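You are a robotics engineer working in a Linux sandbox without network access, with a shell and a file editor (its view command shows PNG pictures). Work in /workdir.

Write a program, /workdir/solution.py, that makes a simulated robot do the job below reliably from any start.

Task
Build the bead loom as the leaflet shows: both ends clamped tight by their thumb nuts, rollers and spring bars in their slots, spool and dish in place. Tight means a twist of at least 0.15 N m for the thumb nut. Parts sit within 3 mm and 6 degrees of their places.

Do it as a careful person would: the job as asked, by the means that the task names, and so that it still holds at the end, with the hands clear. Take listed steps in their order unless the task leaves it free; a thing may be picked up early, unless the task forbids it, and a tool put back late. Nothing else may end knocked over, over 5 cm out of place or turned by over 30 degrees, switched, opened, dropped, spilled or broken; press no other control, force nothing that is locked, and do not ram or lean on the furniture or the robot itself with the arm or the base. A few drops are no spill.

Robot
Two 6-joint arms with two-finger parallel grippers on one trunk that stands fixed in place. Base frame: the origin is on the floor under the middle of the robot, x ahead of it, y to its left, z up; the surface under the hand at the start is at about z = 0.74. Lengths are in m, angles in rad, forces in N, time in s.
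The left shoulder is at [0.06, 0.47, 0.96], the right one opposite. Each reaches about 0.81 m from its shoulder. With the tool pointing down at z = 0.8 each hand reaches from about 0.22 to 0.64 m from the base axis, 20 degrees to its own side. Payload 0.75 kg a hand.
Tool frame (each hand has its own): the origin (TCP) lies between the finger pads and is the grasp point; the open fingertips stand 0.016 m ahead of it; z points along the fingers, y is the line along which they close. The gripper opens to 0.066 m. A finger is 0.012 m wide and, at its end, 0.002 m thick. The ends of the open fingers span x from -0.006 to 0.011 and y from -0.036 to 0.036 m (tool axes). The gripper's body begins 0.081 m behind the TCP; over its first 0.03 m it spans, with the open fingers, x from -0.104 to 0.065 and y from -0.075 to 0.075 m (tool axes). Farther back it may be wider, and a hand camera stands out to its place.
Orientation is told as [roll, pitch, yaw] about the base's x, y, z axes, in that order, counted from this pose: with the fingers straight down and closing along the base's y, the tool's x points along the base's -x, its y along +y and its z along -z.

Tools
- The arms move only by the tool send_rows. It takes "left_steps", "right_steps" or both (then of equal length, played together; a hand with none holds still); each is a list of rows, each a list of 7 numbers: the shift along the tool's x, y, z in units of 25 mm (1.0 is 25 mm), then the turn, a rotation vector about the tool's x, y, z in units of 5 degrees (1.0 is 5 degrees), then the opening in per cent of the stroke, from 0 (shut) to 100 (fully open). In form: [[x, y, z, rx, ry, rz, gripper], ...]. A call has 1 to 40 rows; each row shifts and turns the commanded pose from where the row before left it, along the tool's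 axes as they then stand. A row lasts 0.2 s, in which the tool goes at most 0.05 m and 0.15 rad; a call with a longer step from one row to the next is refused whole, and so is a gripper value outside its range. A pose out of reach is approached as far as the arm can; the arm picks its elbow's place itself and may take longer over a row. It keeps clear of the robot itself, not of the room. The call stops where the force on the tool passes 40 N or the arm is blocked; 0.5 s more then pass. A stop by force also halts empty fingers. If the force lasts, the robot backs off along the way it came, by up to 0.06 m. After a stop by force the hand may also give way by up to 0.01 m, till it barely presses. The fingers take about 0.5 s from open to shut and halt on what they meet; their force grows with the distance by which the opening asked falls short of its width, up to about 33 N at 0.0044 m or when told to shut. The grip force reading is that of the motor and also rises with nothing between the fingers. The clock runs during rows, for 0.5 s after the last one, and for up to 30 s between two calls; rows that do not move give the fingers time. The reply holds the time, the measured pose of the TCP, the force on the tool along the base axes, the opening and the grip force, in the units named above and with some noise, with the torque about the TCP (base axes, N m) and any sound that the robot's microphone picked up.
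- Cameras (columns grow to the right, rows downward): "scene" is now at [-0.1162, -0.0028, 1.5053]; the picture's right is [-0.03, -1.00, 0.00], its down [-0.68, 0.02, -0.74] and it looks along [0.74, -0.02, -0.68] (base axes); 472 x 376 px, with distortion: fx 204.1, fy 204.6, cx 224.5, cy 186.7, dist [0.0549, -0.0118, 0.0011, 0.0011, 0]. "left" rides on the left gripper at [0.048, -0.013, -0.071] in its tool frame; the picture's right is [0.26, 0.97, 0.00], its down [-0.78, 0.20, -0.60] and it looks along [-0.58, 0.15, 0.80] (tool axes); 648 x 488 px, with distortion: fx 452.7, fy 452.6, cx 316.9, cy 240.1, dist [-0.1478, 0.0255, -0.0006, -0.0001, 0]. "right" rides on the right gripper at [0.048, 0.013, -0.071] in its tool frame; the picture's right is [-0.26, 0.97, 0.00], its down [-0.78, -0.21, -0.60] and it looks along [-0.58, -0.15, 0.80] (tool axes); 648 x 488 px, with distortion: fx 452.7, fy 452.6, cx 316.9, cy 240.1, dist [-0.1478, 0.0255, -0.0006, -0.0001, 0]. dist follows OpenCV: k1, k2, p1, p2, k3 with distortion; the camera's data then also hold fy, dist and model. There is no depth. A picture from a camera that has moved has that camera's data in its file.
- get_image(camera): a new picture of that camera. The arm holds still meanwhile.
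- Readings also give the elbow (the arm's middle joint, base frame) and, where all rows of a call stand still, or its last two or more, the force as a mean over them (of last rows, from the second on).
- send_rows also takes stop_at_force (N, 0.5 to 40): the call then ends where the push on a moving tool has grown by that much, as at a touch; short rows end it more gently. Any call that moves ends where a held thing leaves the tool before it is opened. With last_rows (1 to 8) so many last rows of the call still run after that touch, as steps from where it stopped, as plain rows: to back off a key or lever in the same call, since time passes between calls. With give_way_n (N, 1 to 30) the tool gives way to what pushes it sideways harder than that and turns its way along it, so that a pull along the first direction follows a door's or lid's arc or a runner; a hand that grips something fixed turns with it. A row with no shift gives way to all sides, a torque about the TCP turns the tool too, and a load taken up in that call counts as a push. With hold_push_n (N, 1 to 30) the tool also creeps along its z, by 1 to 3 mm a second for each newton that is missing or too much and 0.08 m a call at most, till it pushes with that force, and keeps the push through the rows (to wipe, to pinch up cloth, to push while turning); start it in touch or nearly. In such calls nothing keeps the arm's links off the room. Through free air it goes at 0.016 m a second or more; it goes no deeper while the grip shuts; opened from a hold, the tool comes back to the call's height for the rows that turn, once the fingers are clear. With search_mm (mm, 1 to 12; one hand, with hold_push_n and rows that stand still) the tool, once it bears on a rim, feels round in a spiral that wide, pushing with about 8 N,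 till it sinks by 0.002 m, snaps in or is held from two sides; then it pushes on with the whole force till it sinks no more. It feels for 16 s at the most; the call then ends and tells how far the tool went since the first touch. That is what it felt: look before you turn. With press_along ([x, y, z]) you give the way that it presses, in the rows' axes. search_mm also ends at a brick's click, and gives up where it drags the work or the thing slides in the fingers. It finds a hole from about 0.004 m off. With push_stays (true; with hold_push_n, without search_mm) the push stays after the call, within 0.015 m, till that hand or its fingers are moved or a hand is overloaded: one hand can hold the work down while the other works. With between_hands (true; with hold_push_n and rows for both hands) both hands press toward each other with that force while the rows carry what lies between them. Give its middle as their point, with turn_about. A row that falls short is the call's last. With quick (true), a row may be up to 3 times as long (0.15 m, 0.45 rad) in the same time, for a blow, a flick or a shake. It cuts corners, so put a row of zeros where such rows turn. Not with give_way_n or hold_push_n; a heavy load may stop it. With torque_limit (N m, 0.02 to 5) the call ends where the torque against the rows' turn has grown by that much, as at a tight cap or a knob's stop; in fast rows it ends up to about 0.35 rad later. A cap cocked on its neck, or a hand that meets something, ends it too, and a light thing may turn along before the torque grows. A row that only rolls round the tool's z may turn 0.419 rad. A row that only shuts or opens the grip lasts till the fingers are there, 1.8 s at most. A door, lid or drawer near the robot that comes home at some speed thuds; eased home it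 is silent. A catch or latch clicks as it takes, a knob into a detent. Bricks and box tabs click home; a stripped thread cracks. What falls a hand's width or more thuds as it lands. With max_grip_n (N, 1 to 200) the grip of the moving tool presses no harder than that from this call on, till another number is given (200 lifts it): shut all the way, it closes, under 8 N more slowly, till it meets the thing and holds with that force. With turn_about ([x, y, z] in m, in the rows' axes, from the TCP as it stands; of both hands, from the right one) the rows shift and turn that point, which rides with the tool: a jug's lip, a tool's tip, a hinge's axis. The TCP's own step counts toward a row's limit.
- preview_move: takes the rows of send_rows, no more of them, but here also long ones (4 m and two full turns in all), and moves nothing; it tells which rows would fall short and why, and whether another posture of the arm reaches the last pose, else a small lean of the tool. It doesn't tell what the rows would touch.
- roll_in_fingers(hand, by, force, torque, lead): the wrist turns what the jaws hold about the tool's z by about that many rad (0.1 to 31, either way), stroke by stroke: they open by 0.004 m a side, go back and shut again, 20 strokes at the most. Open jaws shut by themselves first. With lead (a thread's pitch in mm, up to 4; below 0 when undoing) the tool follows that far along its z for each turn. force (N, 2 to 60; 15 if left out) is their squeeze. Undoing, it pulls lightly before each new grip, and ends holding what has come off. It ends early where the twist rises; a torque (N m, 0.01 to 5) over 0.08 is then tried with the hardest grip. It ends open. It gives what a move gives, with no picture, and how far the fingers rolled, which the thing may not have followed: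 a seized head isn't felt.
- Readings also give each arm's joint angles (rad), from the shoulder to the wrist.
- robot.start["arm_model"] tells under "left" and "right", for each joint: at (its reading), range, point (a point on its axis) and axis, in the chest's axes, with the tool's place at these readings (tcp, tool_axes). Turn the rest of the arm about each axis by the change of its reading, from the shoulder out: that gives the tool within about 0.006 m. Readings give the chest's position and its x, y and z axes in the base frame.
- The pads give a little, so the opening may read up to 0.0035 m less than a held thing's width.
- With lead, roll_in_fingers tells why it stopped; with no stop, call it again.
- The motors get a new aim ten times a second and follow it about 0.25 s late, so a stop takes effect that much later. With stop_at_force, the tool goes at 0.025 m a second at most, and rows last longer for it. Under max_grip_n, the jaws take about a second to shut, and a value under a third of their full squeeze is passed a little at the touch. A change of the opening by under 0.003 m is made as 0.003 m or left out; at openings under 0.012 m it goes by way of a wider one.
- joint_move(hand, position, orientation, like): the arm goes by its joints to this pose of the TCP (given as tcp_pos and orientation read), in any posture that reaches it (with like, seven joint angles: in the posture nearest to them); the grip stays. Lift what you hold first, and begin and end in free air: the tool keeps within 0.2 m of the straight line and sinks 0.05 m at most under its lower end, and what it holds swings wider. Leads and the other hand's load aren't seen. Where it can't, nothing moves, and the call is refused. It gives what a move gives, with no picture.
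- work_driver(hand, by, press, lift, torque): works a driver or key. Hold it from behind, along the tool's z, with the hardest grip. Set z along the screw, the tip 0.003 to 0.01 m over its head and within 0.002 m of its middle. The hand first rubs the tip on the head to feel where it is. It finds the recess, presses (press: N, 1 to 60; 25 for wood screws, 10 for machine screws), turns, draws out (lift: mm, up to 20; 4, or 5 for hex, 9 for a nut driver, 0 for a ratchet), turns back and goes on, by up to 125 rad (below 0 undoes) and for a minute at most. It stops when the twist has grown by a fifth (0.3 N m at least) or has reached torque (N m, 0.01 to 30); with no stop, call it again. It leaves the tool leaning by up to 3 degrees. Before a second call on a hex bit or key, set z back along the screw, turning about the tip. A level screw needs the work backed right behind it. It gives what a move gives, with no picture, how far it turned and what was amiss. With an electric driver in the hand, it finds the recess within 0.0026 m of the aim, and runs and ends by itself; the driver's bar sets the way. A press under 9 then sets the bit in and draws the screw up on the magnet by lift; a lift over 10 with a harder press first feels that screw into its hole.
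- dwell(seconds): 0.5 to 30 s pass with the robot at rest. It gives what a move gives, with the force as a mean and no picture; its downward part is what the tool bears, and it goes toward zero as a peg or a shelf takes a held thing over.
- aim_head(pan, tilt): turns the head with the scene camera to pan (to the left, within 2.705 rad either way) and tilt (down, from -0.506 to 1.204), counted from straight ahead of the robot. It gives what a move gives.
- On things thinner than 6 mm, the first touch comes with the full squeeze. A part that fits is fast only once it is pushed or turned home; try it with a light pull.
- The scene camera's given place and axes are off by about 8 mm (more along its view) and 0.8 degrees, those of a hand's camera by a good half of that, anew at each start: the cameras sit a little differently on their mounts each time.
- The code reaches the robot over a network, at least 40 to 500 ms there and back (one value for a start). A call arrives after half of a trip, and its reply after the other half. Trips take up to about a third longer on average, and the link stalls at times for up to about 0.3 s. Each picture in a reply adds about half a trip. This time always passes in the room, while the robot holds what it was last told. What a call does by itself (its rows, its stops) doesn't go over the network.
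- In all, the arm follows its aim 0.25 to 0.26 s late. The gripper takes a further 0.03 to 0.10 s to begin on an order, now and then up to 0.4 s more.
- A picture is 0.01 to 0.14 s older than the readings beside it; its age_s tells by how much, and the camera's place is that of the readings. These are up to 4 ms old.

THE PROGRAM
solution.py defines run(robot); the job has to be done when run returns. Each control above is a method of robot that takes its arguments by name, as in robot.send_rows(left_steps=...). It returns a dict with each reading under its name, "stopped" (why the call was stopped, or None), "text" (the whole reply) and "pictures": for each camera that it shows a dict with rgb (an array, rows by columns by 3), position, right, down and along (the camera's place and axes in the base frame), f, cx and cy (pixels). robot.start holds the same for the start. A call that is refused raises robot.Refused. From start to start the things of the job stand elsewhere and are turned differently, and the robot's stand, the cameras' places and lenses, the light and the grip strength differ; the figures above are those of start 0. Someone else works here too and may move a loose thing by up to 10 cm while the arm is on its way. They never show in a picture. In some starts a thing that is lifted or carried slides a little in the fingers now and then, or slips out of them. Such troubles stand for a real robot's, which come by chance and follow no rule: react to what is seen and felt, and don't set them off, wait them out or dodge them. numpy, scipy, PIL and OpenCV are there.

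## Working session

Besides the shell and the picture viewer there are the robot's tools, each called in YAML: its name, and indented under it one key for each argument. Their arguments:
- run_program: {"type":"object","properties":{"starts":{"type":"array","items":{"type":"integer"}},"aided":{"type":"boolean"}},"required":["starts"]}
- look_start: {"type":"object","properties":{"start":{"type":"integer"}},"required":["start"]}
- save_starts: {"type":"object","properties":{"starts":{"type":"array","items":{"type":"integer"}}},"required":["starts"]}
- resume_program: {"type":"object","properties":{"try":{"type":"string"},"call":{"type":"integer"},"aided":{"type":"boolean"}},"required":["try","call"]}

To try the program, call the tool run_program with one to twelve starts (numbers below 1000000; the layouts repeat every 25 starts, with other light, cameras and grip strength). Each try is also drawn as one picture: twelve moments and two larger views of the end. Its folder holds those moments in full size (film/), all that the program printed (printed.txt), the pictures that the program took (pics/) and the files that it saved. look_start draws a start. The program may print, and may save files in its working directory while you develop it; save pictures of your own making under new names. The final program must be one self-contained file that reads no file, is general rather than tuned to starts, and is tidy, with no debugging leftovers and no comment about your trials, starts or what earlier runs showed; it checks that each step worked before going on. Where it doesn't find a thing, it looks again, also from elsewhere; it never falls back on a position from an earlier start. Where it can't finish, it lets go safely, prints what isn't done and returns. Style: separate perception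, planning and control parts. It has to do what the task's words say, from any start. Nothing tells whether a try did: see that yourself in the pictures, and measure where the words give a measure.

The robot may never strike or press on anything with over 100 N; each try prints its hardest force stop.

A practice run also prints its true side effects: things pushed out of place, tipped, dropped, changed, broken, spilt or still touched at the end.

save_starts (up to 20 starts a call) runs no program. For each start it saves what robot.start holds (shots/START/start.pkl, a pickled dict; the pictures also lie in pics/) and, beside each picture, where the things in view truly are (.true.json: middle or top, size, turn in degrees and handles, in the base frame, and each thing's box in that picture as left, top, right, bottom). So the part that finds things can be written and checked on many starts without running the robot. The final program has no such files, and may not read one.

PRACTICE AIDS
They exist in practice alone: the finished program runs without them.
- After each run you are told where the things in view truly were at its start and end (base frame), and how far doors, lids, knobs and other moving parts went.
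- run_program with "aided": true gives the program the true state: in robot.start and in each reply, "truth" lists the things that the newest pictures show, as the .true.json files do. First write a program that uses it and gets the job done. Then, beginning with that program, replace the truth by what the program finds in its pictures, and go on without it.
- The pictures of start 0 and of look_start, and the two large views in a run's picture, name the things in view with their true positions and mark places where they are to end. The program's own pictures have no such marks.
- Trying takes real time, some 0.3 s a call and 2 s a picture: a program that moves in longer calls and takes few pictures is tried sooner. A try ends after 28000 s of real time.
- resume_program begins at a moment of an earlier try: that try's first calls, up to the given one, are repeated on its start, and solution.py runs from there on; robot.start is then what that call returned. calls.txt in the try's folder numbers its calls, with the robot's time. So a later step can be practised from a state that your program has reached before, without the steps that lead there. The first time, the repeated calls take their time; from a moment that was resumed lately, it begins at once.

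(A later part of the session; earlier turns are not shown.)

```bash
cd /workdir; cat src/4_planning.py src/5_control.py
```

```text
# ---------------------------------------------------------------------------------------------
# Planning: grips, free paths, viewpoints and the next move
# ---------------------------------------------------------------------------------------------

LOWEST = np.array([-2.4, -1.0, 0.38, -2.4, 0.25, -2.85])
HIGHEST = np.array([2.4, 1.405, 2.7, 2.4, 2.12, 2.85])
EASE = np.array([0.3, 0.12, 0.35, 1.2, 0.25, 0.4])
UPRIGHT_REACH = 0.56
SWING = 0.41
PLATFORM = (0.18, 0.85)


def strain(joints):
    """0 for an easy posture, more toward the joints' limits, endless beyond them."""
    room = np.minimum(joints - LOWEST, HIGHEST - joints)
    cost = (np.maximum(0, 1 - room / EASE) ** 2).sum(-1) + 0.1 * joints[..., 3] ** 2 + 0.01 * joints[..., 5] ** 2
    return np.where(room.min(-1) < 0, np.inf, cost)


class Grip:
    """The tool's pose on a part: the pads meet the point, depth behind their tips, leaning about
    the line along which they close."""

    def __init__(self, point, depth, lean=0, yaw=0, sideways=3.4, cost=0.0):
        self.local = (shift(*np.multiply(point, MM)) @ spin(yaw * DEG * Z) @ spin(-lean * DEG * Y)
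                      @ pose(TOOL_DOWN) @ shift(-sideways * MM, 0, (depth - 16) * MM))
        self.cost = cost + (lean / 45) ** 2 + 0.3 * (lean < 0)


LEANS = (-45, -30, -15, 0, 10, 20, 28, 35, 40, 45, 50, 55)
ROD_GRIPS = [Grip((along, 0, 0), 5, lean, cost=abs(along) / 20)
             for along, lean in ((0, 0), (3, 8), (-3, -8), (6, 15), (-6, -15), (9, 22), (11, 28))]
GRIPS = {"end": [Grip((12, 0, 30), 5, lean, yaw) for lean in (-15, 0, 12, 24, 35) for yaw in (0, 180)],
         "nut": [Grip((0, 0, 10.5), 3, lean, sideways=3.4 if lean else 2) for lean in LEANS],
         "spool": [Grip((0, 0, 21), 4, lean) for lean in LEANS],
         "dish": [Grip((0, 0, 15), 3.5, lean) for lean in LEANS],
         "roller": ROD_GRIPS, "bar": ROD_GRIPS}
WIDTHS = {"end": 0.0577, "nut": 0.0257, "spool": 0.027, "dish": 0.0498, "roller": 0.016, "bar": 0.0108}

# The poses in which each kind looks the same.
TURNS = [spin(angle * DEG * Z) for angle in range(0, 360, 10)]
ROLLS = [spin(angle * DEG * X) @ spin(yaw * Z) for angle in range(-36, 37, 9) for yaw in (0, np.pi)]
ALIKE = {"end": np.eye(4)[None], "nut": np.array(TURNS), "dish": np.array(TURNS), "spool": np.array(TURNS),
         "roller": np.array(ROLLS), "bar": np.array(ROLLS)}


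def opening_for(kind):
    """How far the fingers are open on their way to and from a part."""
    return min(FULL_OPENING, WIDTHS[kind] + (9 if kind in RODS else 12) * MM)


def hand_bodies(tool, width):
    return [(fingers(width), tool), (HOUSING, tool)]


def separation(first, first_frame, second, second_frame, enough):
    """A lower bound on the distance between two shapes, exact only where it is under enough."""
    between = inverse(first_frame) @ second_frame
    apart = np.linalg.norm(carry(between, second.middle) - first.middle) - first.radius - second.radius
    if apart > enough:
        return apart
    return min(first.gap(carry(between, second.probes)).min(), second.gap(carry(inverse(between), first.probes)).min())


def clearance(world, bodies, ignored=(), enough=0.025, table=True):
    """How far the bodies, as (shape, pose) pairs, stay from everything else."""
    gaps = [enough]
    for shape, frame in bodies:
        points = carry(frame, shape.hull)
        gaps += [world.clutter.gap(points).min(), (points[:, ::2] - PLATFORM).max(1).min()]
        gaps += [points[:, 2].min() - TABLE] * table
        gaps += [separation(thing.shape, thing.frame, shape, frame, enough)
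                 for thing in world.things if thing not in ignored]
    return min(gaps)


def crowding(gap):
    return 1.5 * max(0, 1 - gap / (10 * MM)) ** 2 if gap > MM else np.inf


def cheapest(costs, surcharge, most=40):
    """The least total and its index, where the surcharge is only worked out for promising entries."""
    best = np.inf, None
    for index in np.argsort(costs)[:most]:
        if costs[index] >= best[0]:
            break
        best = min(best, (costs[index] + surcharge(index), index), key=lambda entry: entry[0])
    return best


def plan_stance(world, arm, thing, frame, local, rise=0.035):
    """The cost of holding a thing at a frame with the tool at local, and the best look-alike frame."""
    frames = frame @ ALIKE[thing.kind]
    tools = frames @ local
    above = arm.calibration.joints(raised(tools, rise))
    costs = strain(arm.calibration.joints(tools)) + 3 * tools[:, 2, 1] ** 2 + np.where(above[:, 2] < 0.2, np.inf, 0)

    def surcharge(index):
        bodies = hand_bodies(tools[index], opening_for(thing.kind))
        if separation(thing.shape, frames[index], *bodies[1], MM) < MM:
            return np.inf
        return crowding(clearance(world, bodies, [thing]))

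    cost, index = cheapest(costs, surcharge)
    return cost, None if index is None else frames[index]


class Move:
    """One arm takes a thing with a grip and puts it on a seat."""

    def __init__(self, cost=np.inf, arm=None, thing=None, grip=None, seat=None):
        self.cost, self.arm, self.thing, self.grip, self.seat = cost, arm, thing, grip, seat


def best_of(moves):
    return min(moves, key=lambda move: move.cost, default=Move())


def grips_at(world, arm, thing, frame):
    """The cost of each grip with which the arm can hold a thing at a frame."""
    costs = {grip: plan_stance(world, arm, thing, frame, grip.local)[0] for grip in GRIPS[thing.kind]}
    return {grip: cost for grip, cost in costs.items() if cost < np.inf}


def link(arm, thing, seat, takes, puts):
    return best_of(Move(takes[grip] + puts[grip] + grip.cost, arm, thing, grip, seat) for grip in takes if grip in puts)


def table_spots(world, thing, first, second, count=10):
    """Free places on the table within the reach of two arms, the likeliest first."""
    places = np.mgrid[0.22:0.68:0.015, -0.42:0.42:0.015].reshape(2, -1).T
    spans = [np.linalg.norm(places - arm.kinematics.shoulder[:2], axis=1) for arm in (first, second)]
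    costs = 12 * np.maximum(0, spans[0] - 0.55) + 40 * np.maximum(0, spans[1] - 0.55)
    costs += np.linalg.norm(places - world.board.frame[:2, 3], axis=1)
    points = np.c_[places, np.full(len(places), TABLE + 5 * MM)]
    rooms = [other.shape.gap(carry(inverse(other.frame), points)) for other in world.things if other is not thing]
    room = np.min(rooms + [world.clutter.gap(points), places[:, 0] - PLATFORM[0]], 0) - WIDTHS[thing.kind] / 2
    costs += np.where(room < 0.012, np.inf, 25 * np.maximum(0, 0.045 - room))
    for _ in range(count):
        place = places[costs.argmin()]
        if costs.min() == np.inf:
            break
        costs[np.linalg.norm(places - place, axis=1) < 0.02] = np.inf
        for yaw in {"end": range(0, 360, 30), "roller": range(0, 180, 45), "bar": range(0, 180, 45)}.get(thing.kind, [0]):
            frame = level(*place, TABLE, yaw * DEG) @ RESTS.get(thing.kind, [np.eye(4)])[0]
            if clearance(world, [(thing.shape, frame)], [thing], table=False) > 0.012:
                yield Seat(thing.kind, None, frame, 8 * MM)


def plan_move(world, arms, things, seats):
    """The best way to get one of the things toward one of the seats: straight there, or else to
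    a spot on the table where it can be taken anew."""
    takes = {(arm, thing): grips_at(world, arm, thing, levelled(thing)) for arm in arms for thing in things}
    puts = {(arm, seat): grips_at(world, arm, things[0], seat.frame) for arm in arms for seat in seats}
    best = best_of(link(arm, thing, seat, takes[arm, thing], puts[arm, seat])
                   for arm in arms for thing in things for seat in seats)
    detour = 2.5
    for (first, thing), second in itertools.product(takes, arms):
        if best.cost < detour or not takes[first, thing] or not any(puts[second, seat] for seat in seats):
            continue
        for spot in table_spots(world, thing, first, second):
            move = link(first, thing, spot, takes[first, thing], grips_at(world, first, thing, spot.frame))
            if move.cost + detour < best.cost:
                again = grips_at(world, second, thing, spot.frame)
                move.cost += detour + best_of(link(second, thing, seat, again, puts[second, seat]) for seat in seats).cost
                move.cost += 2 - 80 * clearance(world, [(thing.shape, spot.frame)], [thing], table=False)
                best = best_of([best, move])
    return best


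def plan_tightening(arms, nut):
    """The arm that turns a nut best, and its tool's pose on the nut's seat. The fingers stand
    across the loom, and swing to either side short of the end's posts."""
    options = [(arm, Grip((0, 0, 10.5), 4.5, yaw=yaw, sideways=3).local) for arm in arms for yaw in (0, 180)]
    swings = np.array([spin(angle * Z) for angle in (-SWING, SWING)])
    costs = [strain(arm.calibration.joints(nut.seat.frame @ local @ swings)).max() for arm, local in options]
    return options[np.argmin(costs)] if min(costs) < np.inf else None


def between(start, end, share):
    return nudge(start, share * offset(start, end))


def plan_slide(world, arm, other, worth):
    """Where to slide the board, held by a mounted end, so that this arm reaches all its seats from
    above and the other reaches its middle. Gives the arm, the end, its new pose and the grip,
    or None if no slide gains as much as it has to be worth."""
    if not world.seated("end"):
        return None
    end = min(world.seated("end"), key=lambda end: np.linalg.norm(end.middle - arm.kinematics.shoulder))
    board, riders = world.board, [world.board] + world.riders(world.board)
    steps = np.mgrid[-0.18:0.181:0.015, -0.18:0.241:0.015, -60:61:7.5].reshape(3, -1).T * [1, 1, DEG]
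    middles, yaws = board.frame[:2, 3] + steps[:, :2], yaw_of(board.frame) + steps[:, 2]
    seats = middles[:, None] + np.array([-0.125, 0.125])[:, None] * np.c_[np.cos(yaws), np.sin(yaws)][:, None]
    near, far = (each.kinematics.shoulder[:2] for each in (arm, other))
    costs = 40 * np.maximum(0, np.linalg.norm(seats - near, axis=2) - UPRIGHT_REACH).sum(1)
    costs += 8 * np.maximum(0, np.linalg.norm(middles - far, axis=1) - 0.66)
    travel = np.linalg.norm(steps * [1, 1, 0.1], axis=1)
    present = costs[travel.argmin()]
    if present < worth:
        return None
    costs += 2 * travel
    loom = [(rider.shape, inverse(board.frame) @ rider.frame) for rider in riders]
    handle = inverse(board.frame) @ end.frame
    least = min(0.02, clearance(world, [(shape, board.frame @ local) for shape, local in loom], riders, table=False))
    takes = grips_at(world, arm, end, end.frame)

    def stations(index):
        goal = level(*middles[index], board.frame[2, 3], yaws[index])
        return [between(board.frame, goal, share) for share in (1, 0.75, 0.5, 0.25)]

    def grip_costs(index):
        frames = np.array(stations(index)) @ handle
        return {grip: cost + grip.cost + strain(arm.calibration.joints(frames @ grip.local)).max()
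                for grip, cost in takes.items()}

    def surcharge(index):
        gaps = []
        for frame in stations(index):
            gaps.append(clearance(world, [(shape, frame @ local) for shape, local in loom], riders, 0.04, False))
            if gaps[-1] < least - MM:
                return np.inf
        return 15 * (0.04 - gaps[0]) + 0.2 * min(grip_costs(index).values(), default=np.inf)

    cost, index = cheapest(costs, surcharge, 2500)
    if cost > present - worth / 2:
        return None
    grips = grip_costs(index)
    return arm, end, stations(index)[0] @ handle, min(grips, key=grips.get)


def plan_path(world, arm, goal):
    """Postures from the arm's own to the goal, over an arch that is just high enough."""
    def gap(joints):
        tool = arm.calibration.tool(joints)
        bodies = hand_bodies(tool, arm.width) + ([(arm.held.shape, tool @ arm.hold)] if arm.held else [])
        return clearance(world, bodies, [arm.held])

    start, best = arm.joints, (-np.inf, None)
    count = int(np.abs(goal - start) @ [30, 30, 20, 10, 10, 5]) + 3
    line = np.linspace(start, goal, count)
    ends = gap(start), gap(goal)
    for lift in (0, 0.04, 0.08, 0.13, 0.2, 0.3, 0.45):
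        ceiling = max(start[1], goal[1]) - lift
        arch = line.copy()
        arch[:, 1] = np.minimum(line[:, 1], ceiling) if lift < 0.1 else line[:, 1] - lift
        arch[:, 4] = np.clip(line[:, 4] + (line[:, 1] - arch[:, 1]) * np.cos(line[:, 3]), LOWEST[4], HIGHEST[4])
        needs = np.minimum(0.022, np.minimum(*(end + 0.01 * np.arange(count)[::way] for end, way in zip(ends, (1, -1)))))
        spare = min(gap(joints) - need for joints, need in zip(arch, needs))
        if spare > best[0] + MM:
            best = spare, [arch, line[-1:]] if lift else [line]
        if spare > -MM:
            break
    return best[1]


# A line of sight, in the camera's axes, that passes clear of the fingers.
SIGHT = unit(np.array([0.03, -0.22, 1.0]))


def aimed(arm, rotation, point, span):
    """The tool's pose with this orientation from which its camera has a point in clear sight."""
    return pose(rotation, point - rotation @ carry(arm.calibration.mount, span * SIGHT))


def plan_view(world, arm, point, span, rotation=None, used=()):
    """A posture from which to look at a point: near a given orientation of the tool, or else
    unlike the postures used before. None if there is none."""
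    rotations = [turn(yaw * DEG * Z) @ turn(-lean * DEG * Y) @ turn(roll * DEG * X) @ TOOL_DOWN
                 for yaw in range(0, 360, 20) for lean in (-30, -15, 0, 15, 30) for roll in (-20, 0, 20)]
    if rotation is not None:
        rotations += [rotation @ turn(lean * DEG * Y) for lean in range(-12, 13, 3)]
    tools = np.array([aimed(arm, each, point, span) for each in rotations])
    joints = arm.calibration.joints(tools)
    costs = strain(joints)
    if rotation is None:
        steepness = -(tools[:, :3, :3] @ arm.calibration.mount[:3, :3] @ SIGHT)[:, 2]
        costs += 4 * (1 - steepness) ** 2 + 0.1 * np.linalg.norm(joints - arm.joints, axis=1)
        costs += sum(2 * np.exp(-np.linalg.norm((joints - each) * [2, 2, 2, 2, 2, 0.7], axis=1) ** 2) for each in used)
    else:
        costs = 0.1 * costs + np.linalg.norm(tools[:, :3, :3] - rotation, axis=(1, 2))
    _, index = cheapest(costs, lambda index: 2 * crowding(clearance(world, hand_bodies(tools[index], FULL_OPENING)) / 2.5))
    return None if index is None else joints[index]


def plan_peek(world, arm, seat, tool):
    """A posture near the tool's pose, and turned alike, from which the seat's host shows well past
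    the thing in the hand. None if there is none."""
    view = copy.copy(arm.view)
    view.place(arm.calibration, fingers(arm.width))
    fitter = Fitter(view, seat.host.shape, [(other.shape, other.frame) for other in world.riders(seat.host)])
    fitter.mask = view.clear & ~view.silhouette(arm.held.shape, view.tool @ arm.hold, 12)
    steps = np.mgrid[-0.125:0.13:0.025, -0.125:0.13:0.025, 0:0.11:0.05].reshape(3, -1).T
    tools = np.array([shift(*step) @ tool for step in steps])
    joints = arm.calibration.joints(tools)

    def surcharge(index):
        view.camera = tools[index] @ arm.calibration.mount
        bodies = hand_bodies(tools[index], arm.width) + [(arm.held.shape, tools[index] @ arm.hold)]
        if clearance(world, bodies, [arm.held]) < 0.015:
            return np.inf
        return fitter.doubt(seat.host.frame, seat.frame[:3, 3]) / MM

    _, index = cheapest(2.5 * np.linalg.norm(steps, axis=1) + 0.1 * strain(joints), surcharge, len(steps))
    return None if index is None else joints[index]


# ---------------------------------------------------------------------------------------------
# Control: one soft arm with its gripper and camera
# ---------------------------------------------------------------------------------------------

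class Setback(Exception):
    """A step didn't work out."""


class Arm:
    """Moves by joint angles, aiming ahead of them by the sag and friction that it keeps learning."""

    REVERSAL = np.array([1.5, 4, 4, 1.5, 1.5, 1.5]) * 1e-3

    def __init__(self, robot, hand):
        self.robot, self.hand, self.kinematics = robot, hand, Kinematics(hand)
        self.side = np.sign(self.kinematics.shoulder[1])
        self.opening, self.held, self.hold = FULL_OPENING, None, None
        self.read(robot.start)
        self.view = View(robot.start["pictures"][hand])
        self.told_mount = inverse(self.kinematics.forward(self.joints)) @ self.view.told
        self.calibration = Calibration(hand, self.told_mount)
        self.tints, self.mounts = [], []
        self.heading, self.driven = np.ones(6), np.zeros(6, bool)
        self.biases = {1: np.zeros(6), -1: np.zeros(6)}
        self.aim = self.sent = self.joints

    @property
    def tool(self):
        return self.calibration.tool(self.joints)

    def read(self, reply):
        self.reply, self.width = reply, reply[f"{self.hand}_gripper_width"]
        rotation = Rotation.from_euler("xyz", reply[f"{self.hand}_orientation"]).as_matrix() @ TOOL_DOWN
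        self.joints = self.kinematics.solve(pose(rotation, reply[f"{self.hand}_tcp_pos"]))
        if self.held:
            self.held.frame = self.tool @ self.hold

    def look(self):
        view = self.view = View(self.robot.get_image(camera=self.hand)["pictures"][self.hand])
        view.hand, view.joints = self.hand, self.kinematics.solve(view.told @ inverse(self.told_mount))
        if len(self.mounts) < 3 and self.width > FULL_OPENING - MM:
            mount = find_mount(view, self.told_mount)
            if mount is not None:
                self.mounts.append(offset(self.told_mount, mount))
                self.calibration.remount(nudge(self.told_mount, np.median(self.mounts, 0)))
        view.place(self.calibration, fingers(self.width))
        if len(self.tints) < 7:
            self.tints.append(view.table_tint())
        view.tint = np.median(self.tints, 0)
        return view

    def lead(self, joints):
        """How far the aim has to be ahead of the joints for them to get there."""
        reach = Kinematics.UPPER * np.sin(joints[1]) + Kinematics.FORE * np.sin(joints[1] + joints[2])
        sag, friction = np.array([0, -36 * reach, -9, 0, 0, 0]), np.array([2.8, 4.5 + 18 * reach, 6, 2.8, 2.8, 2.8])
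        learnt = sum((1 + way * self.heading) / 2 * bias for way, bias in self.biases.items())
        return (sag + self.heading * friction) * 1e-3 + learnt

    def learn(self, goal, gain=0.5):
        error = np.clip(goal - self.joints, -0.015, 0.015)
        for way, bias in self.biases.items():
            bias += gain * error * (self.heading == way) * self.driven

    def row(self, step=np.eye(4)):
        return np.r_[step[:3, 3] / 0.025, turn_vector(step) / (5 * DEG), 100 * self.opening / FULL_OPENING].tolist()

    def rows_to(self, aims, pace):
        """Evenly paced rows along these aims."""
        aims = np.vstack([self.sent, aims])
        poses = [self.kinematics.forward(aim) for aim in aims]
        steps = np.array([offset(*pair) for pair in zip(poses, poses[1:])])
        lengths = np.max([np.linalg.norm(steps[:, :3], axis=1) / pace, np.linalg.norm(steps[:, 3:], axis=1) / 0.12,
                          np.abs(np.diff(aims, axis=0)).max(1) / 0.14], 0)
        marks, rows, last = np.r_[0, np.cumsum(lengths + 1e-6)], [], poses[0]
        for mark in np.linspace(0, marks[-1], int(marks[-1]) + 2)[1:]:
            following = self.kinematics.forward([np.interp(mark, marks, column) for column in aims.T])
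            rows.append(self.row(inverse(last) @ following))
            last = following
        self.sent = aims[-1]
        return rows

    def send(self, rows, **options):
        for first in range(0, len(rows), 40):
            self.read(self.robot.send_rows(**{f"{self.hand}_steps": rows[first:first + 40]}, **options))
            if self.reply["stopped"]:
                self.lose_track()
                raise Setback(f"the {self.hand} arm was stopped: {self.reply['stopped']}")

    def follow(self, legs, pace=0.03, gain=0.5):
        """Goes along legs, each a list of postures, with a short rest between them."""
        rows, expected = [], self.joints
        for leg in legs:
            aims, self.driven = [], np.zeros(6, bool)
            for goal in leg:
                step = goal - expected
                driven = np.abs(step) > np.where(np.sign(step) == self.heading, 4e-4, self.REVERSAL)
                self.heading = np.where(driven, np.sign(step), self.heading)
                self.aim = np.where(driven, goal + self.lead(goal), self.aim)
                expected, self.driven = np.where(driven, goal, expected), self.driven | driven
                aims.append(self.aim)
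            rows += self.rows_to(aims, pace) + [self.row()]
        self.send(rows[:-1])
        self.learn(legs[-1][-1], gain)

    def line(self, start, end):
        count = int(np.linalg.norm(offset(start, end) * [1, 1, 1, 0.2, 0.2, 0.2]) / 0.015) + 1
        postures = self.calibration.joints(np.array([between(start, end, share / count) for share in range(1, count + 1)]))
        return np.clip(postures, LOWEST - [0, 0, 0.25, 0.4, 0.15, 0.15], HIGHEST + [0, 0.014, 0.1, 0.4, 0.07, 0.15])

    def go(self, *tools, pace=0.02, gain=0.5):
        """Takes the tool through these poses in straight lines."""
        self.follow([self.line(*pair) for pair in zip((self.tool,) + tools, tools)], pace, gain)

    def settle(self, tool, tolerance, tries=3):
        for _ in range(tries):
            self.go(tool, pace=0.012)
            if np.linalg.norm(offset(self.tool, tool) * [1, 1, 0.5, 0.05, 0.05, 0.05]) < tolerance:
                break

    def grip(self, opening):
        self.opening = opening
        self.send([self.row()], max_grip_n=200)

    def roll_rows(self, opening, angle):
        """Rows that set the fingers and then roll the wrist to an angle from its aim."""
        self.opening, half = opening, (self.aim[5] + angle - self.sent[5]) / 2
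        self.sent = self.sent + [0, 0, 0, 0, 0, 2 * half]
        return [self.row(), self.row(spin(half * Z)), self.row(spin(half * Z)), self.row()]

    def ratchet(self, tool, strokes, opening, squeeze):
        """Turns what stands between the fingers clockwise; gives the twist that the last stroke met.
        The strokes shake the joints loose, so the aim makes no allowance for their friction."""
        goal = self.calibration.joints(tool)
        self.heading, self.opening = np.zeros(6), opening
        self.aim = goal + self.lead(goal)
        self.aim[5] = np.clip(self.aim[5], self.sent[5] - SWING, self.sent[5] + SWING)
        rows = self.rows_to([np.r_[self.aim[:5], self.sent[5]]], 0.012)
        for _ in range(strokes):
            rows += self.roll_rows(opening, -SWING) + self.roll_rows(0.0, SWING)
        self.send(rows, max_grip_n=squeeze)
        for bias in self.biases.values():
            bias[:5] += 0.3 * np.clip(goal - self.joints, -0.015, 0.015)[:5]
        return self.reply[f"{self.hand}_moment"][2]

    def relax(self):
        """Takes the aim back to where the arm is, so that it presses on nothing."""
        self.heading = np.zeros(6)
        self.aim = self.joints + self.lead(self.joints)
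        self.send(self.rows_to([self.aim], 0.012))

    def lose_track(self):
        """After a call that moved the aim by itself, takes it to be near the arm."""
        self.aim = self.sent = self.joints + self.lead(self.joints)

    def regain_track(self):
        """In free air, sets the aim outright."""
        self.lose_track()
        tool = self.kinematics.forward(self.aim)
        angles = Rotation.from_matrix(tool[:3, :3] @ TOOL_DOWN).as_euler("xyz")
        self.read(self.robot.joint_move(hand=self.hand, position=tool[:3, 3].tolist(), orientation=angles.tolist(),
                                        like=list(self.reply[f"{self.hand}_joint angles"])))
```

```bash
cd /workdir; cat src/6_task.py; cat dev/hooks.py dev/m5.py dev/m6.py dev/mk.py dev/ed.py dev/dry.py dev/multi.py dev/show.py
```

```text
# ---------------------------------------------------------------------------------------------
# The job: looking round, the skills, and their order
# ---------------------------------------------------------------------------------------------

ORDER = ("end", "nut", "roller", "bar", "spool", "dish")
SURVEY = ((0.44, 0.03), (0.38, 0.25), (0.56, 0.15), (0.58, 0.3), (0.3, 0.15), (0.3, 0.38), (0.62, 0.03))
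TIGHT = 0.2
PATIENCE = 14


class Builder:
    def __init__(self, robot):
        self.robot, self.world = robot, World()
        self.arms = [Arm(robot, hand) for hand in HANDS]
        self.sightings, self.searched, self.active = [], [], None

    # Getting about

    def park(self, arm):
        tool = level(0.32, 0.38 * arm.side, 1.0, -0.3 * arm.side) @ pose(TOOL_DOWN)
        arm.follow(plan_path(self.world, arm, arm.calibration.joints(tool)))

    def travel(self, arm, joints):
        if joints is None:
            raise Setback("no posture for the next move")
        if self.active not in (arm, None):
            self.park(self.active)
        self.active = arm
        arm.follow(plan_path(self.world, arm, joints))

    def look_at(self, arm, point, span, rotation=None, used=()):
        arm.opening = FULL_OPENING
        self.travel(arm, plan_view(self.world, arm, point, span, rotation, used))
        return arm.look()

    def nearer_arm(self, point):
        return min(self.arms, key=lambda arm: np.linalg.norm(point - arm.kinematics.shoulder) - 0.1 * (arm is self.active))

    # Finding things

    def study(self, arm, thing, along, span):
        """Looks at a thing from a new posture and calibrates the arm on it."""
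        used = [sighting.joints for sighting in self.sightings if sighting.hand == arm.hand]
        view = self.look_at(arm, carry(thing.frame, thing.shape.middle + along * X), span, used=used)
        doubt = 1 / (1 + len(used))
        fitter = self.world.fitter(view, thing.kind, thing)
        match = fitter.match(resting(levelled(thing), 0.025 * doubt, 0.07 * doubt, 14 * doubt), enough=0.8)
        if match.merit < GOOD[thing.kind] + 0.08:
            return
        match = fitter.refine(match.frame, Guess(match.frame, 0.05, 0.3), (3, 2, 2))
        self.sightings.append(Sighting(view, match, (thing, thing.moves), TABLE))
        calibrate({each.hand: each.calibration for each in self.arms}, self.sightings)
        frame = arm.calibration.tool(view.joints) @ arm.calibration.mount @ self.sightings[-1].seen
        self.world.move(thing, level(*frame[:2, 3], TABLE, yaw_of(frame)))

    def scan(self, view):
        for kind in ("board", "rack", "end", "spool", "dish", "nut"):
            if self.world.missing(kind):
                self.world.discover(view, kind)
        self.world.read_rack(view)

    def overlook(self, arm, spot):
        """Looks at a spot on the table from high up and from the arm's own side."""
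        outward = np.subtract(spot, arm.kinematics.shoulder[:2])
        return self.look_at(arm, np.r_[spot, TABLE], 0.38, turn(np.arctan2(*outward[::-1]) * Z) @ TOOL_DOWN)

    def get_bearings(self):
        world = self.world
        for arm in self.arms:
            arm.regain_track()
            self.park(arm)
        for arm in self.arms:
            for x, y in SURVEY:
                if world.missing("board"):
                    world.discover(self.overlook(arm, (x, y * arm.side)), "board", 14)
            for along, span in ((0, 0.36), (0.05, 0.28), (-0.05, 0.28), (0, 0.24), (0, 0.3)):
                self.study(arm, world.board, along, span)
            views = []
            for x, y in SURVEY[1:4]:
                views.append(self.overlook(arm, (x, y * arm.side)))
                self.scan(views[-1])
            for thing in world.all("end") + world.all("rack"):
                if thing.frame[1, 3] * arm.side > 0:
                    for span in (0.22, 0.19):
                        self.study(arm, thing, 0, span)
            for view in views:
                view.place(arm.calibration, view.gripper)
                self.scan(view)
            world.clutter.learn(views, world.things)

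    def search(self, kind):
        """Looks for a missing thing round where it was last known, and then all over the table."""
        world = self.world
        count, last = world.missing(kind), [group[0].middle[:2] for group in world.lost if group[0].kind == kind]
        spots = [(spot, span) for span in (0.34, 0.25, 0.3) for spot in last]
        spots += [((x, y * arm.side), 0.34) for arm in self.arms for x, y in SURVEY]
        for spot, span in spots:
            point = np.r_[spot, TABLE]
            arm = self.nearer_arm(point)
            view = self.look_at(arm, point, span, used=self.searched)
            self.searched.append(arm.joints)
            self.scan(view)
            world.read_seats(view, kind)
            if world.missing(kind):
                world.discover(view, kind)
            if world.missing(kind) < count:
                return
        raise Setback(f"a {kind} can't be found")

    def refit(self, view, thing):
        if not (self.world.track(view, thing, 3 * MM, 2 * DEG) or self.world.track(view, thing, 12 * MM, 15 * DEG, 3)):
            self.world.lose(thing)
            raise Setback(f"the {thing.kind} isn't where it was")

    def confirm(self, arm, thing):
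        """Checks from up to three sides that a part sits in its seat."""
        used = []
        for span in (0.17, 0.2, 0.15):
            view = self.look_at(arm, thing.middle, span + 0.7 * thing.shape.radius, None if used else arm.tool[:3, :3], used)
            used.append(arm.joints)
            if self.world.track(view, thing.seat.host) and self.world.fit_seat(view, thing.seat, thing) is not None:
                return
        self.world.lose(thing)
        raise Setback(f"the {thing.kind} isn't in its place")

    # Skills

    def approach(self, arm, thing, tool):
        """Brings the open fingers down round a thing."""
        height = carry(thing.frame, thing.shape.hull)[:, 2].max() - carry(tool, (0, 0, 16 * MM))[2]
        arm.opening = opening_for(thing.kind)
        self.travel(arm, arm.calibration.joints(tool @ shift(0, 0, -height - 0.025)))
        arm.settle(tool @ shift(0, 0, -height - 0.008), 1.8 * MM)
        arm.go(tool @ shift(0, 0, -5 * MM), pace=0.012)
        arm.settle(tool, 1.6 * MM)

    def take(self, arm, thing, grip):
        """Looks at a thing from close by and closes the fingers on it."""
        def stance():
            frame = plan_stance(self.world, arm, thing, levelled(thing), grip.local)[1]
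            if frame is None:
                raise Setback(f"no room to grip the {thing.kind}")
            return frame @ grip.local

        self.refit(self.look_at(arm, thing.middle, 0.13 + thing.shape.radius, stance()[:3, :3]), thing)
        tool = stance()
        self.approach(arm, thing, tool)
        arm.grip(0.0)
        if not -4.5 * MM < arm.width - WIDTHS[thing.kind] < 2 * MM:
            raise Setback(f"the fingers missed the {thing.kind}")
        arm.hold = inverse(grip.local)
        arm.hold[:3, 3] += (inverse(arm.tool) @ tool)[:3, 3] * [1, 0, 1]

    def lift(self, arm, thing):
        arm.held, thing.seat = thing, None
        arm.go(raised(arm.tool, 0.03), pace=0.012)

    def release(self, arm, thing):
        arm.relax()
        arm.held = None
        arm.grip(opening_for(thing.kind))
        height = carry(thing.frame, thing.shape.hull)[:, 2].max() - carry(arm.tool, (0, 0, 16 * MM))[2]
        arm.go(arm.tool @ shift(0, 0, -height - 0.03), pace=0.015)

    def check_hold(self, arm, view):
        thing = arm.held
        thing.frame = view.tool @ arm.hold
        if not (self.world.track_held(view, thing) or self.world.track_held(view, thing, 4)):
            raise Setback(f"the {thing.kind} isn't seen between the fingers")
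        arm.hold = inverse(view.tool) @ thing.frame

    def bring(self, arm, seat):
        """Carries the held thing over a seat; gives a function from its height to the tool's pose."""
        thing = arm.held
        frame = plan_stance(self.world, arm, thing, seat.frame, inverse(arm.hold))[1]
        if frame is None:
            raise Setback(f"no room to put the {thing.kind} down")
        alike = inverse(seat.frame) @ frame

        def stance(height):
            base = levelled(seat.host) @ seat.local if seat.host else seat.frame
            return raised(base @ alike, height) @ inverse(arm.hold)

        if seat.host:
            self.travel(arm, plan_peek(self.world, arm, seat, stance(seat.entry + 0.04)))
            view = arm.look()
            self.check_hold(arm, view)
            self.refit(view, seat.host)
        self.travel(arm, arm.calibration.joints(stance(seat.entry + 0.03)))
        arm.go(stance(seat.entry + 0.012))
        self.check_hold(arm, arm.look())
        return stance

    def insert(self, arm, seat, stance):
        """Lowers the held thing step by step, lifting it and trying a little aside where it sticks."""
        def height():
            return arm.tool[2, 3] - stance(0)[2, 3]

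        home, lowest = seat.floor + min(4 * MM, (seat.entry - seat.floor) / 2), seat.floor - 3.5 * MM
        arm.settle(stance(seat.entry + 5 * MM), 1.2 * MM, 2)
        misses, aside = 0, np.eye(4)
        for _ in range(40):
            start = height()
            target = max(start - 9 * MM, lowest)
            arm.go(aside @ stance(target), pace=0.005, gain=0)
            arm.learn(arm.calibration.joints(aside @ stance(height())), 0.4)
            if height() < home and target == lowest:
                return
            if height() > target + 3 * MM and (height() > seat.entry - 2.5 * MM or height() > start - 2 * MM):
                misses += 1
                if misses > 16:
                    break
                radius = 0.55 * MM * np.sqrt(misses - 1)
                aside = shift(radius * np.cos(2.4 * misses), radius * np.sin(2.4 * misses), 0)
                arm.go(aside @ stance(height() + 4 * MM), pace=0.01)
        raise Setback(f"the {arm.held.kind} doesn't go in")

    def place(self, arm, seat):
        thing = arm.held
        self.insert(arm, seat, self.bring(arm, seat))
        self.release(arm, thing)
        self.world.put(thing, seat)

    def carry_out(self, move):
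        self.take(move.arm, move.thing, move.grip)
        self.lift(move.arm, move.thing)
        self.place(move.arm, move.seat)
        if move.seat.host:
            self.confirm(move.arm, move.thing)

    def slide_board(self, arm, end, goal, grip):
        """Slides the loom over the table, held by one of its ends."""
        self.take(arm, end, grip)
        start, hold = arm.tool, inverse(arm.tool) @ self.world.board.frame
        goal = goal @ inverse(end.frame) @ start
        biases = {way: bias.copy() for way, bias in arm.biases.items()}
        count = int(np.linalg.norm(offset(start, goal) * [1, 1, 1, 0.1, 0.1, 0.1]) / 0.008) + 1
        for step in range(1, count + 4):
            arm.go(between(start, goal, min(1, step / count)), pace=0.008, gain=0.8)
        arm.biases = biases
        frame = arm.tool @ hold
        self.world.move(self.world.board, level(*frame[:2, 3], TABLE, yaw_of(frame)))
        self.release(arm, end)
        self.refit(self.look_at(arm, self.world.board.middle, 0.3), self.world.board)
        self.confirm(arm, end)

    def tighten(self, nut):
        """Turns a nut down in short strokes till the pads slip on it at more than the twist asked for."""
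        plan = plan_tightening(self.arms, nut)
        if plan is None:
            raise Setback("no arm reaches the nut from above")
        (arm, local), world = plan, self.world

        def stance():
            return levelled(world.board) @ nut.seat.local @ local

        def strokes(count, squeeze):
            twist = arm.ratchet(stance(), count, WIDTHS["nut"] + 7 * MM, squeeze)
            return twist, arm.width > WIDTHS["nut"] - 1.7 * MM

        self.refit(self.look_at(arm, nut.middle, 0.17, stance()[:3, :3]), world.board)
        self.approach(arm, nut, stance())
        for squeeze in (28,) * 7 + (34,) * 3:
            if world.follow_nut(arm.look(), nut) > 1.5 * MM:
                arm.settle(stance(), 1.6 * MM)
            twist, centred = strokes(1, squeeze)
            nut.tight = centred and twist > TIGHT
            for _ in range(4):
                if twist > 0.75 * TIGHT or not centred:
                    break
                twist, centred = strokes(3, 24)
            arm.grip(opening_for("nut"))
            if nut.tight:
                break
        arm.go(raised(stance(), 0.06))
        self.confirm(arm, nut)
        if not nut.tight:
            raise Setback("the nut doesn't get tight")

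    # The order of things

    def next_job(self, kind):
        """What to do next for the parts of a kind, or None if they are out of reach."""
        world = self.world
        for nut in world.seated("nut"):
            if not nut.tight:
                return plan_tightening(self.arms, nut) and functools.partial(self.tighten, nut)
        if not world.loose(kind):
            return functools.partial(self.search, kind)
        move = plan_move(world, self.arms, world.loose(kind), world.open_seats(kind))
        return move.arm and functools.partial(self.carry_out, move)

    def undone(self):
        return [kind for kind in ORDER if sum(kind != "nut" or thing.tight for thing in self.world.seated(kind)) < PARTS[kind]]

    def advance(self):
        """Does the next step of the leaflet, or what is needed for it."""
        if self.world.missing("board"):
            return self.search("board")
        kind = self.undone()[0]
        slide = plan_slide(self.world, *self.arms, 0.9)
        job = None if slide else self.next_job(kind)
        if job:
            return job()
        slide = slide or plan_slide(self.world, *self.arms, 0.05)
        if not slide:
            raise Setback(f"the {kind} or its place is out of reach")
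        return self.slide_board(*slide)

    def inspect(self):
        """Looks the finished loom over, half by half."""
        world = self.world
        for end in world.seated("end"):
            arm = self.nearer_arm(end.middle)
            view = self.look_at(arm, (2 * end.middle + world.board.middle) / 3, 0.25)
            self.refit(view, world.board)
            for thing in world.riders(world.board):
                if distance(thing.frame, end.frame) < 0.13 and world.fit_seat(view, thing.seat, thing) is None:
                    self.confirm(arm, thing)

    def recover(self):
        """Gets the working hand free and empty."""
        arm, world = self.active, self.world
        thing = arm.held
        if thing and arm.width < WIDTHS[thing.kind] - 6 * MM:
            world.lose(thing)
            arm.held = thing = None
        if not thing:
            arm.relax()
            arm.grip(max(arm.opening, min(FULL_OPENING, arm.width + 0.01)))
        arm.go(raised(arm.tool, max(0.0, 0.87 - arm.tool[2, 3])), pace=0.015)
        arm.regain_track()
        if thing:
            spots = list(table_spots(world, thing, arm, arm))
            self.place(arm, min(spots, key=lambda spot: plan_stance(world, arm, thing, spot.frame, inverse(arm.hold))[0]))

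    def build(self):
        self.get_bearings()
        self.finish()

    def finish(self):
        setbacks, troubled = 0, False
        while setbacks < PATIENCE:
            try:
                if troubled:
                    self.recover()
                    troubled = False
                while self.undone():
                    self.advance()
                self.inspect()
                break
            except Setback as setback:
                print("setback:", setback)
                setbacks, troubled = setbacks + 1, True
        self.park(self.active)


# ---- development hooks ----
import pickle,base64,zlib,time,traceback
np.set_printoptions(precision=2,suppress=True,linewidth=200)
LOG=[];STATE={'n':0,'t':0,'txt':[]}
def say(*a,echo=False):
    s='%d %.0fs '%(STATE['n'],STATE['t'])+' '.join(str(x) for x in a);STATE['txt'].append(s)
    if echo: print(s)
class Spy:
    def __init__(s,robot): s.__dict__['r']=robot
    def __getattr__(s,k):
        v=getattr(s.r,k)
        if not callable(v) or k=='Refused': return v
        def f(**kw):
            STATE['n']+=1;r=v(**kw);STATE['t']=r.get('t',STATE['t'])
            if k=='get_image': STATE['pic']=STATE['n']
            elif k!='send_rows' or r.get('stopped') or r.get('sound') or 'sound' in r['text']: say(k,{a:b for a,b in kw.items() if 'steps' not in a and a not in('like','position','orientation')},'stopped:',r.get('stopped'),'' if k=='joint_move' else [l for l in r['text'].split('\n') if not l.startswith(('left_','right_','chest','head','t:'))])
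            return r
        return f
LOOMS={'loom'+''.join(map(str,s)):draw_loom(s) for s in[(),(0,),(1,),(0,1)]}
def kind_of(sh): return [k for k,v in {**SHAPES,**LOOMS}.items() if v is sh][0]
def wrap_(cls,name,after=None,before=None):
    f=getattr(cls,name)
    def g(self,*a,**k):
        if before: before(self,*a,**k)
        r=f(self,*a,**k)
        if after: after(self,r,*a,**k)
        return r
    setattr(cls,name,g)
U6=np.r_[[MM]*3,[DEG]*3]
def _look(arm,v): v.no=STATE['pic'];v.width=arm.width
wrap_(Arm,'look',_look)
def _match(f,m,g,*a,**k):
    v=f.view;held=f.mask is v.covered
    LOG.append(dict(tag='fit',no=v.no,hand=v.hand,kind=kind_of(f.shape),camera=v.camera,tool=v.tool,joints=v.joints,width=v.width,tint=v.tint,guess=g.frame,spread=g.spread,axes=g.axes,frame=m.frame,merit=m.merit,held=held,blockers=[(kind_of(s),T) for s,T in f.blockers[:len(f.blockers)-held]]))
    say('  fit',v.no,kind_of(f.shape),'held'*held,'m%.2f e%.2f p%.2f s%.2f'%(m.merit,m.edges,m.paint,m.sight),g.axes.T@offset(g.frame,m.frame)/U6)
wrap_(Fitter,'match',_match)
def _follow(arm,r,legs,*a,**k):
    g=legs[-1][-1];T=arm.calibration.tool(g)
    LOG.append(dict(tag='go',n=STATE['n'],hand=arm.hand,goal=g,q=arm.joints,aim=arm.aim,heading=arm.heading,force=arm.reply[arm.hand+'_ft_force'],t=STATE['t']))
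    say('  go',arm.hand[0],arm.tool[:3,3]*1e3,'err',offset(T,arm.tool)/U6,'F',arm.reply[arm.hand+'_ft_force'],'w%.1f'%(arm.width*1e3))
wrap_(Arm,'follow',_follow)
wrap_(Arm,'grip',lambda arm,r,o:say('  grip %.1f -> %.1f'%(o*1e3,arm.width*1e3),arm.reply[arm.hand+'_gripper_force'],arm.tool[:3,3]*1e3))
wrap_(Arm,'ratchet',lambda arm,r,*a:say('  ratchet',a[1:],'twist',r,'w%.1f'%(arm.width*1e3),arm.reply[arm.hand+'_gripper_force'],arm.tool[:3,3]*1e3))
_cal=calibrate
def calibrate(c,S):
    e=_cal(c,S);say('  cal',e.round(1));return e
def _desc(x):
    if isinstance(x,(Thing,Seat)): return '%s%s'%(x.kind,(x.frame[:3,3]*1e3).round(1))
    if isinstance(x,Arm): return x.hand
    if isinstance(x,Move): return '%s %s->%s cost %.1f lean %.0f'%(x.arm.hand,_desc(x.thing),_desc(x.seat),x.cost,np.degrees(np.arcsin(x.grip.local[0,2])))
    return ''
for _n in('take','lift','release','bring','insert','slide_board','carry_out','tighten','search','inspect','recover','confirm'):
    if hasattr(Builder,_n): wrap_(Builder,_n,before=(lambda n:lambda b,*a,**k:say(n.upper(),*map(_desc,a)))(_n))
wrap_(Builder,'advance',before=lambda b:checkpoint(b))
def print(*a,_p=print):
    if a[0]=='setback:': say('SETBACK',*a[1:]);_p(STATE['txt'][-1][:110])
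    else: _p(*a)
def checkpoint(b):
    def enc(o):
        if isinstance(o,Shape): return kind_of(o)
        if isinstance(o,Spy): return 'robot'
        if isinstance(o,View): return 'view:'+o.hand
    import io;f=io.BytesIO();p=pickle.Pickler(f);p.persistent_id=lambda o:enc(o) or ('class:'+o.__name__ if isinstance(o,type) and globals().get(o.__name__) is o and o.__name__ in OWN else None);p.dump(b)
    STATE.setdefault('ck',{})[STATE['n']]=zlib.compress(f.getvalue());say('CHECKPOINT')
OWN=('Builder','Arm','World','Thing','Seat','Clutter','Calibration','Kinematics','Sighting','Grip','Move')
def restore(robot,n,data):
    import io;u=pickle.Unpickler(io.BytesIO(zlib.decompress(base64.b64decode(data))))
    u.persistent_load=lambda k:robot if k=='robot' else None if k.startswith('view:') else globals()[k[6:]] if k.startswith('class:') else SHAPES[k]
    STATE['n']=n;b=u.load()
    if 'patch' in globals(): patch(b)
    return b
def dump():
    open('log.txt','w').write('\n'.join(STATE['txt'])+'\n');pickle.dump((LOG,STATE.get('ck',{})),open('log.pkl','wb'))
def patch(b):
    b.searched=getattr(b,'searched',[])
    for a in b.arms: a.side=np.sign(a.kinematics.shoulder[1])
    for t in b.world.things: t.__dict__.setdefault('tight',False);t.__dict__.setdefault('moves',0)
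    for s in b.world.seats:
        n=min([x for x in seats_on(s.host) if x.kind==s.kind],key=lambda x:np.linalg.norm(x.local-s.local));s.entry,s.floor,s.local=n.entry,n.floor,n.local
def run(robot):
    robot=Spy(robot)
    try:
        if RESUME: b=restore(robot,*RESUME)
        else:
            b=Builder(robot);b.get_bearings();checkpoint(b)
        for i in range(30):
            if not b.advance(): break
            checkpoint(b)
        for a in b.arms: b.park(a)
    except Exception: say(traceback.format_exc()[-700:],echo=True)
    dump()
ORDER=("end","roller","bar","spool","dish");PATIENCE=4
def run(robot):
    robot=Spy(robot)
    try:
        if RESUME: b=restore(robot,*RESUME)
        else:
            b=Builder(robot);b.get_bearings()
        b.finish();say('undone',b.undone(),echo=True)
    except Exception: say(traceback.format_exc()[-500:],echo=True)
    dump()
"""mk.py MAIN [TRY CALL]: builds solution.py with hooks"""
import sys,glob,pickle,base64
s=''.join(open(f).read() for f in sorted(glob.glob('/workdir/src/*.py')))
if len(sys.argv)>1:
    s+=open('/workdir/dev/hooks.py').read()
    ck=None
    if len(sys.argv)>2:
        n=int(sys.argv[3]);ck=(n,base64.b64encode(pickle.load(open(glob.glob(f'/workdir/runs/{sys.argv[2]}*')[0]+'/log.pkl','rb'))[1][n]).decode())
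    s+='\nRESUME=%r\n'%(ck,)+open(sys.argv[1]).read()
open('/workdir/solution.py','w').write(s);compile(s,'solution.py','exec')
import glob
def sub(n,a,b):
    f=glob.glob(f'/workdir/src/{n}_*')[0] if isinstance(n,int) else n
    s=open(f).read();assert s.count(a)==1,(f,a,s.count(a));open(f,'w').write(s.replace(a,b))
def cut(n,a,b,new):
    """replace from the start of a up to the start of b (or the end if b is None)"""
    f=glob.glob(f'/workdir/src/{n}_*')[0] if isinstance(n,int) else n
    s=open(f).read();assert s.count(a)==1,(f,a,s.count(a));i=s.index(a);j=len(s) if b is None else s.index(b,i+1);open(f,'w').write(s[:i]+new+s[j:])
from lib import *
from layouts import layout
NM={'bead loom board':'board','bead loom end':'end','thumb nut':'nut','warp spool':'spool','bead dish':'dish'}
class FA:
    def __init__(s,h):
        s.hand=h;s.calibration=Calibration(h,np.eye(4));s.held=None;s.width=.066
        s.joints=s.calibration.joints(pose(TOOL_DOWN,[.3,.4 if h=='left' else -.4,.98]))
def world(s):
    L=layout(s);W=World()
    for t in L:
        if t['name'] in NM: W.add(NM[t['name']],level(*t['centre'][:2],TABLE,t['yaw']*DEG))
    R=[t for t in L if t['name']=='warp roller'];B=[t for t in L if t['name']=='spring bar'];yaw=R[0]['yaw']*DEG
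    d=np.array([np.cos(yaw),np.sin(yaw)]);c=np.mean([t['centre'][:2] for t in R],0)
    sg=np.sign((np.mean([t['centre'][:2] for t in B],0)-c)@d) or 1;c=c+sg*.019*d
    rack=W.add('rack',level(*c,TABLE,yaw))
    for x,k in zip(RACK_SLOTS,['roller','bar']*2): W.add(k,rack.frame@level(sg*x*MM,0,.016 if k=='roller' else .015,np.pi/2))
    W.clutter.distances=np.where(np.abs(W.clutter.points[...,1]-.08)<.2,.7,.9)-W.clutter.points[...,0]
    return W
if __name__=='__main__':
  for s in map(int,sys.argv[1:]) if sys.argv[1:] else range(25):
    W=world(s);arms=[FA(h) for h in HANDS];out=[];t0=time.time()
    for kind in('end','nut','roller','bar','dish','spool'):
        for n in range(6):
            things=[t for t in W.all(kind) if not t.seat];taken=[t.seat for t in W.things if t.seat]
            seats=[x for x in W.seats if x.kind==kind and x not in taken and (x.host.kind=='board' or x.host.seat)]
            if not things: break
            m=plan_move(W,arms,things,seats)
            if m.cost==np.inf: out.append('!!!%s'%kind);break
            c,f=plan_stance(W,m.arm,m.thing,m.seat.frame,m.grip.local);m.thing.frame=f
            lean=np.degrees(np.arcsin(m.grip.local[0,2]))
            out.append('%s%s%s%.1f/%d'%(m.arm.hand[0].upper(),kind[:2],'' if m.seat.host else '>(%.2f %.2f)'%tuple(f[:2,3]),m.cost,round(lean)))
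            if m.seat.host: m.thing.seat=m.seat
            if kind=='end' and m.seat.host:
                r=plan_slide(W,arms[0],arms[1],min([e for e in W.all('end') if e.seat],key=lambda e:np.linalg.norm(e.frame[:2,3]-[.06,.47])))
                if r:
                    e=min([e for e in W.all('end') if e.seat],key=lambda e:np.linalg.norm(e.frame[:2,3]-[.06,.47]));b=W.board.frame;W.move(W.board,r[0]@inverse(e.frame)@b);o=offset(b,W.board.frame)
                    out.append('[%.2f %.2f d%.2f %d]'%(*W.board.frame[:2,3],np.linalg.norm(o[:2]),o[5]/DEG))
    print(s,'%.0fs'%(time.time()-t0),' '.join(out),flush=True)
"""multi.py TRY:no TRY:no ...: overlays from several runs"""
from show import *
ims=[];lab=[];sc=1
for a in sys.argv[1:]:
    if a[0]=='x': sc=float(a[1:]);continue
    t,ns=a.split(':');d,L=loadrun(t)
    for no in map(int,ns.split(',')):
        E=[e for e in L if e['tag']=='fit' and e['no']==no];v=getview(d,no,E[0] if E else None);im=np.uint8(np.clip(cv2.resize(v.image,None,fx=sc,fy=sc,interpolation=cv2.INTER_CUBIC),0,255))
        for e in sorted(E,key=lambda e:e['merit']):
            if e['merit']>.45 or e['merit']==max(x['merit'] for x in E if x['kind']==e['kind']):
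                v.camera=e['camera'];drawfit(v,SHAPES[e['kind']],e['frame'],im,sc,(0,255,0) if e['merit']>GOOD[e['kind']] else (255,0,0),fitter_of(v,e))
        ims.append(im);lab.append(f'{t}:{no}')
n=len(ims);cols=1 if n==1 else 2 if n<=4 else 3 if n<=9 else 4
montage(ims,cols,labels=lab,scale=min(1,2100/(cols*ims[0].shape[1])))
"""show.py TRY [picture numbers]: overlays of the fits"""
from lib import *
def getview(d,no,e=None):
    calls=[int(l.split()[0]) for l in open(d+'/calls.txt') if 'get_image' in l];fs=[f for f in sorted(glob.glob(f'{d}/pics/*.png'),key=lambda f:int(f.split('/')[-1].split('_')[0])) if '/000_' not in f]
    f=fs[calls.index(no)-len(calls)];p=json.load(open(f[:-4]+'.json'));p['rgb']=cv2.imread(f)[...,::-1].copy();v=View(p)
    if e: v.hand=e['hand'];v.joints=e['joints'];v.tool=e['tool'];v.camera=e['camera'];v.gripper=fingers(e['width']);v.tint=e['tint'];v.clear=v.covered&~v.silhouette(v.gripper,v.tool,4)
    return v
def fitter_of(v,e): return Fitter(v,SHAPES[e['kind']],[(SHAPES[k],T) for k,T in e['blockers']],e['held'])
def guess_of(e): return Guess(e['guess'],e['spread'][:3],e['spread'][3:],e['axes'][:3,:3])
def loadrun(t):
    d=glob.glob(f'/workdir/runs/{t}*')[0];return d,pickle.load(open(d+'/log.pkl','rb'))[0]
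if __name__=='__main__':
    d,L=loadrun(sys.argv[1]);F=[e for e in L if e['tag']=='fit'];args=sys.argv[2:];sc=1
    if args and args[0].startswith('x'): sc=float(args.pop(0)[1:])
    nos=list(map(int,args)) or sorted({e['no'] for e in F});ims=[];lab=[]
    for no in nos:
        E=[e for e in F if e['no']==no];v=getview(d,no,E[0] if E else None);im=np.uint8(np.clip(cv2.resize(v.image,None,fx=sc,fy=sc,interpolation=cv2.INTER_CUBIC),0,255))
        for e in sorted(E,key=lambda e:e['merit']):
            if e['merit']>.4 or e['merit']==max(x['merit'] for x in E if x['kind']==e['kind']):
                v.camera=e['camera'];drawfit(v,SHAPES[e['kind']],e['frame'],im,sc,(0,255,0) if e['merit']>GOOD[e['kind']] else (255,0,0),fitter_of(v,e))
        ims.append(im);lab.append(no)
    n=len(ims);cols=1 if n==1 else 2 if n<=4 else 3 if n<=9 else 4 if n<=16 else 5
    montage(ims,cols,labels=lab,scale=min(1,2100/(cols*ims[0].shape[1])))
```

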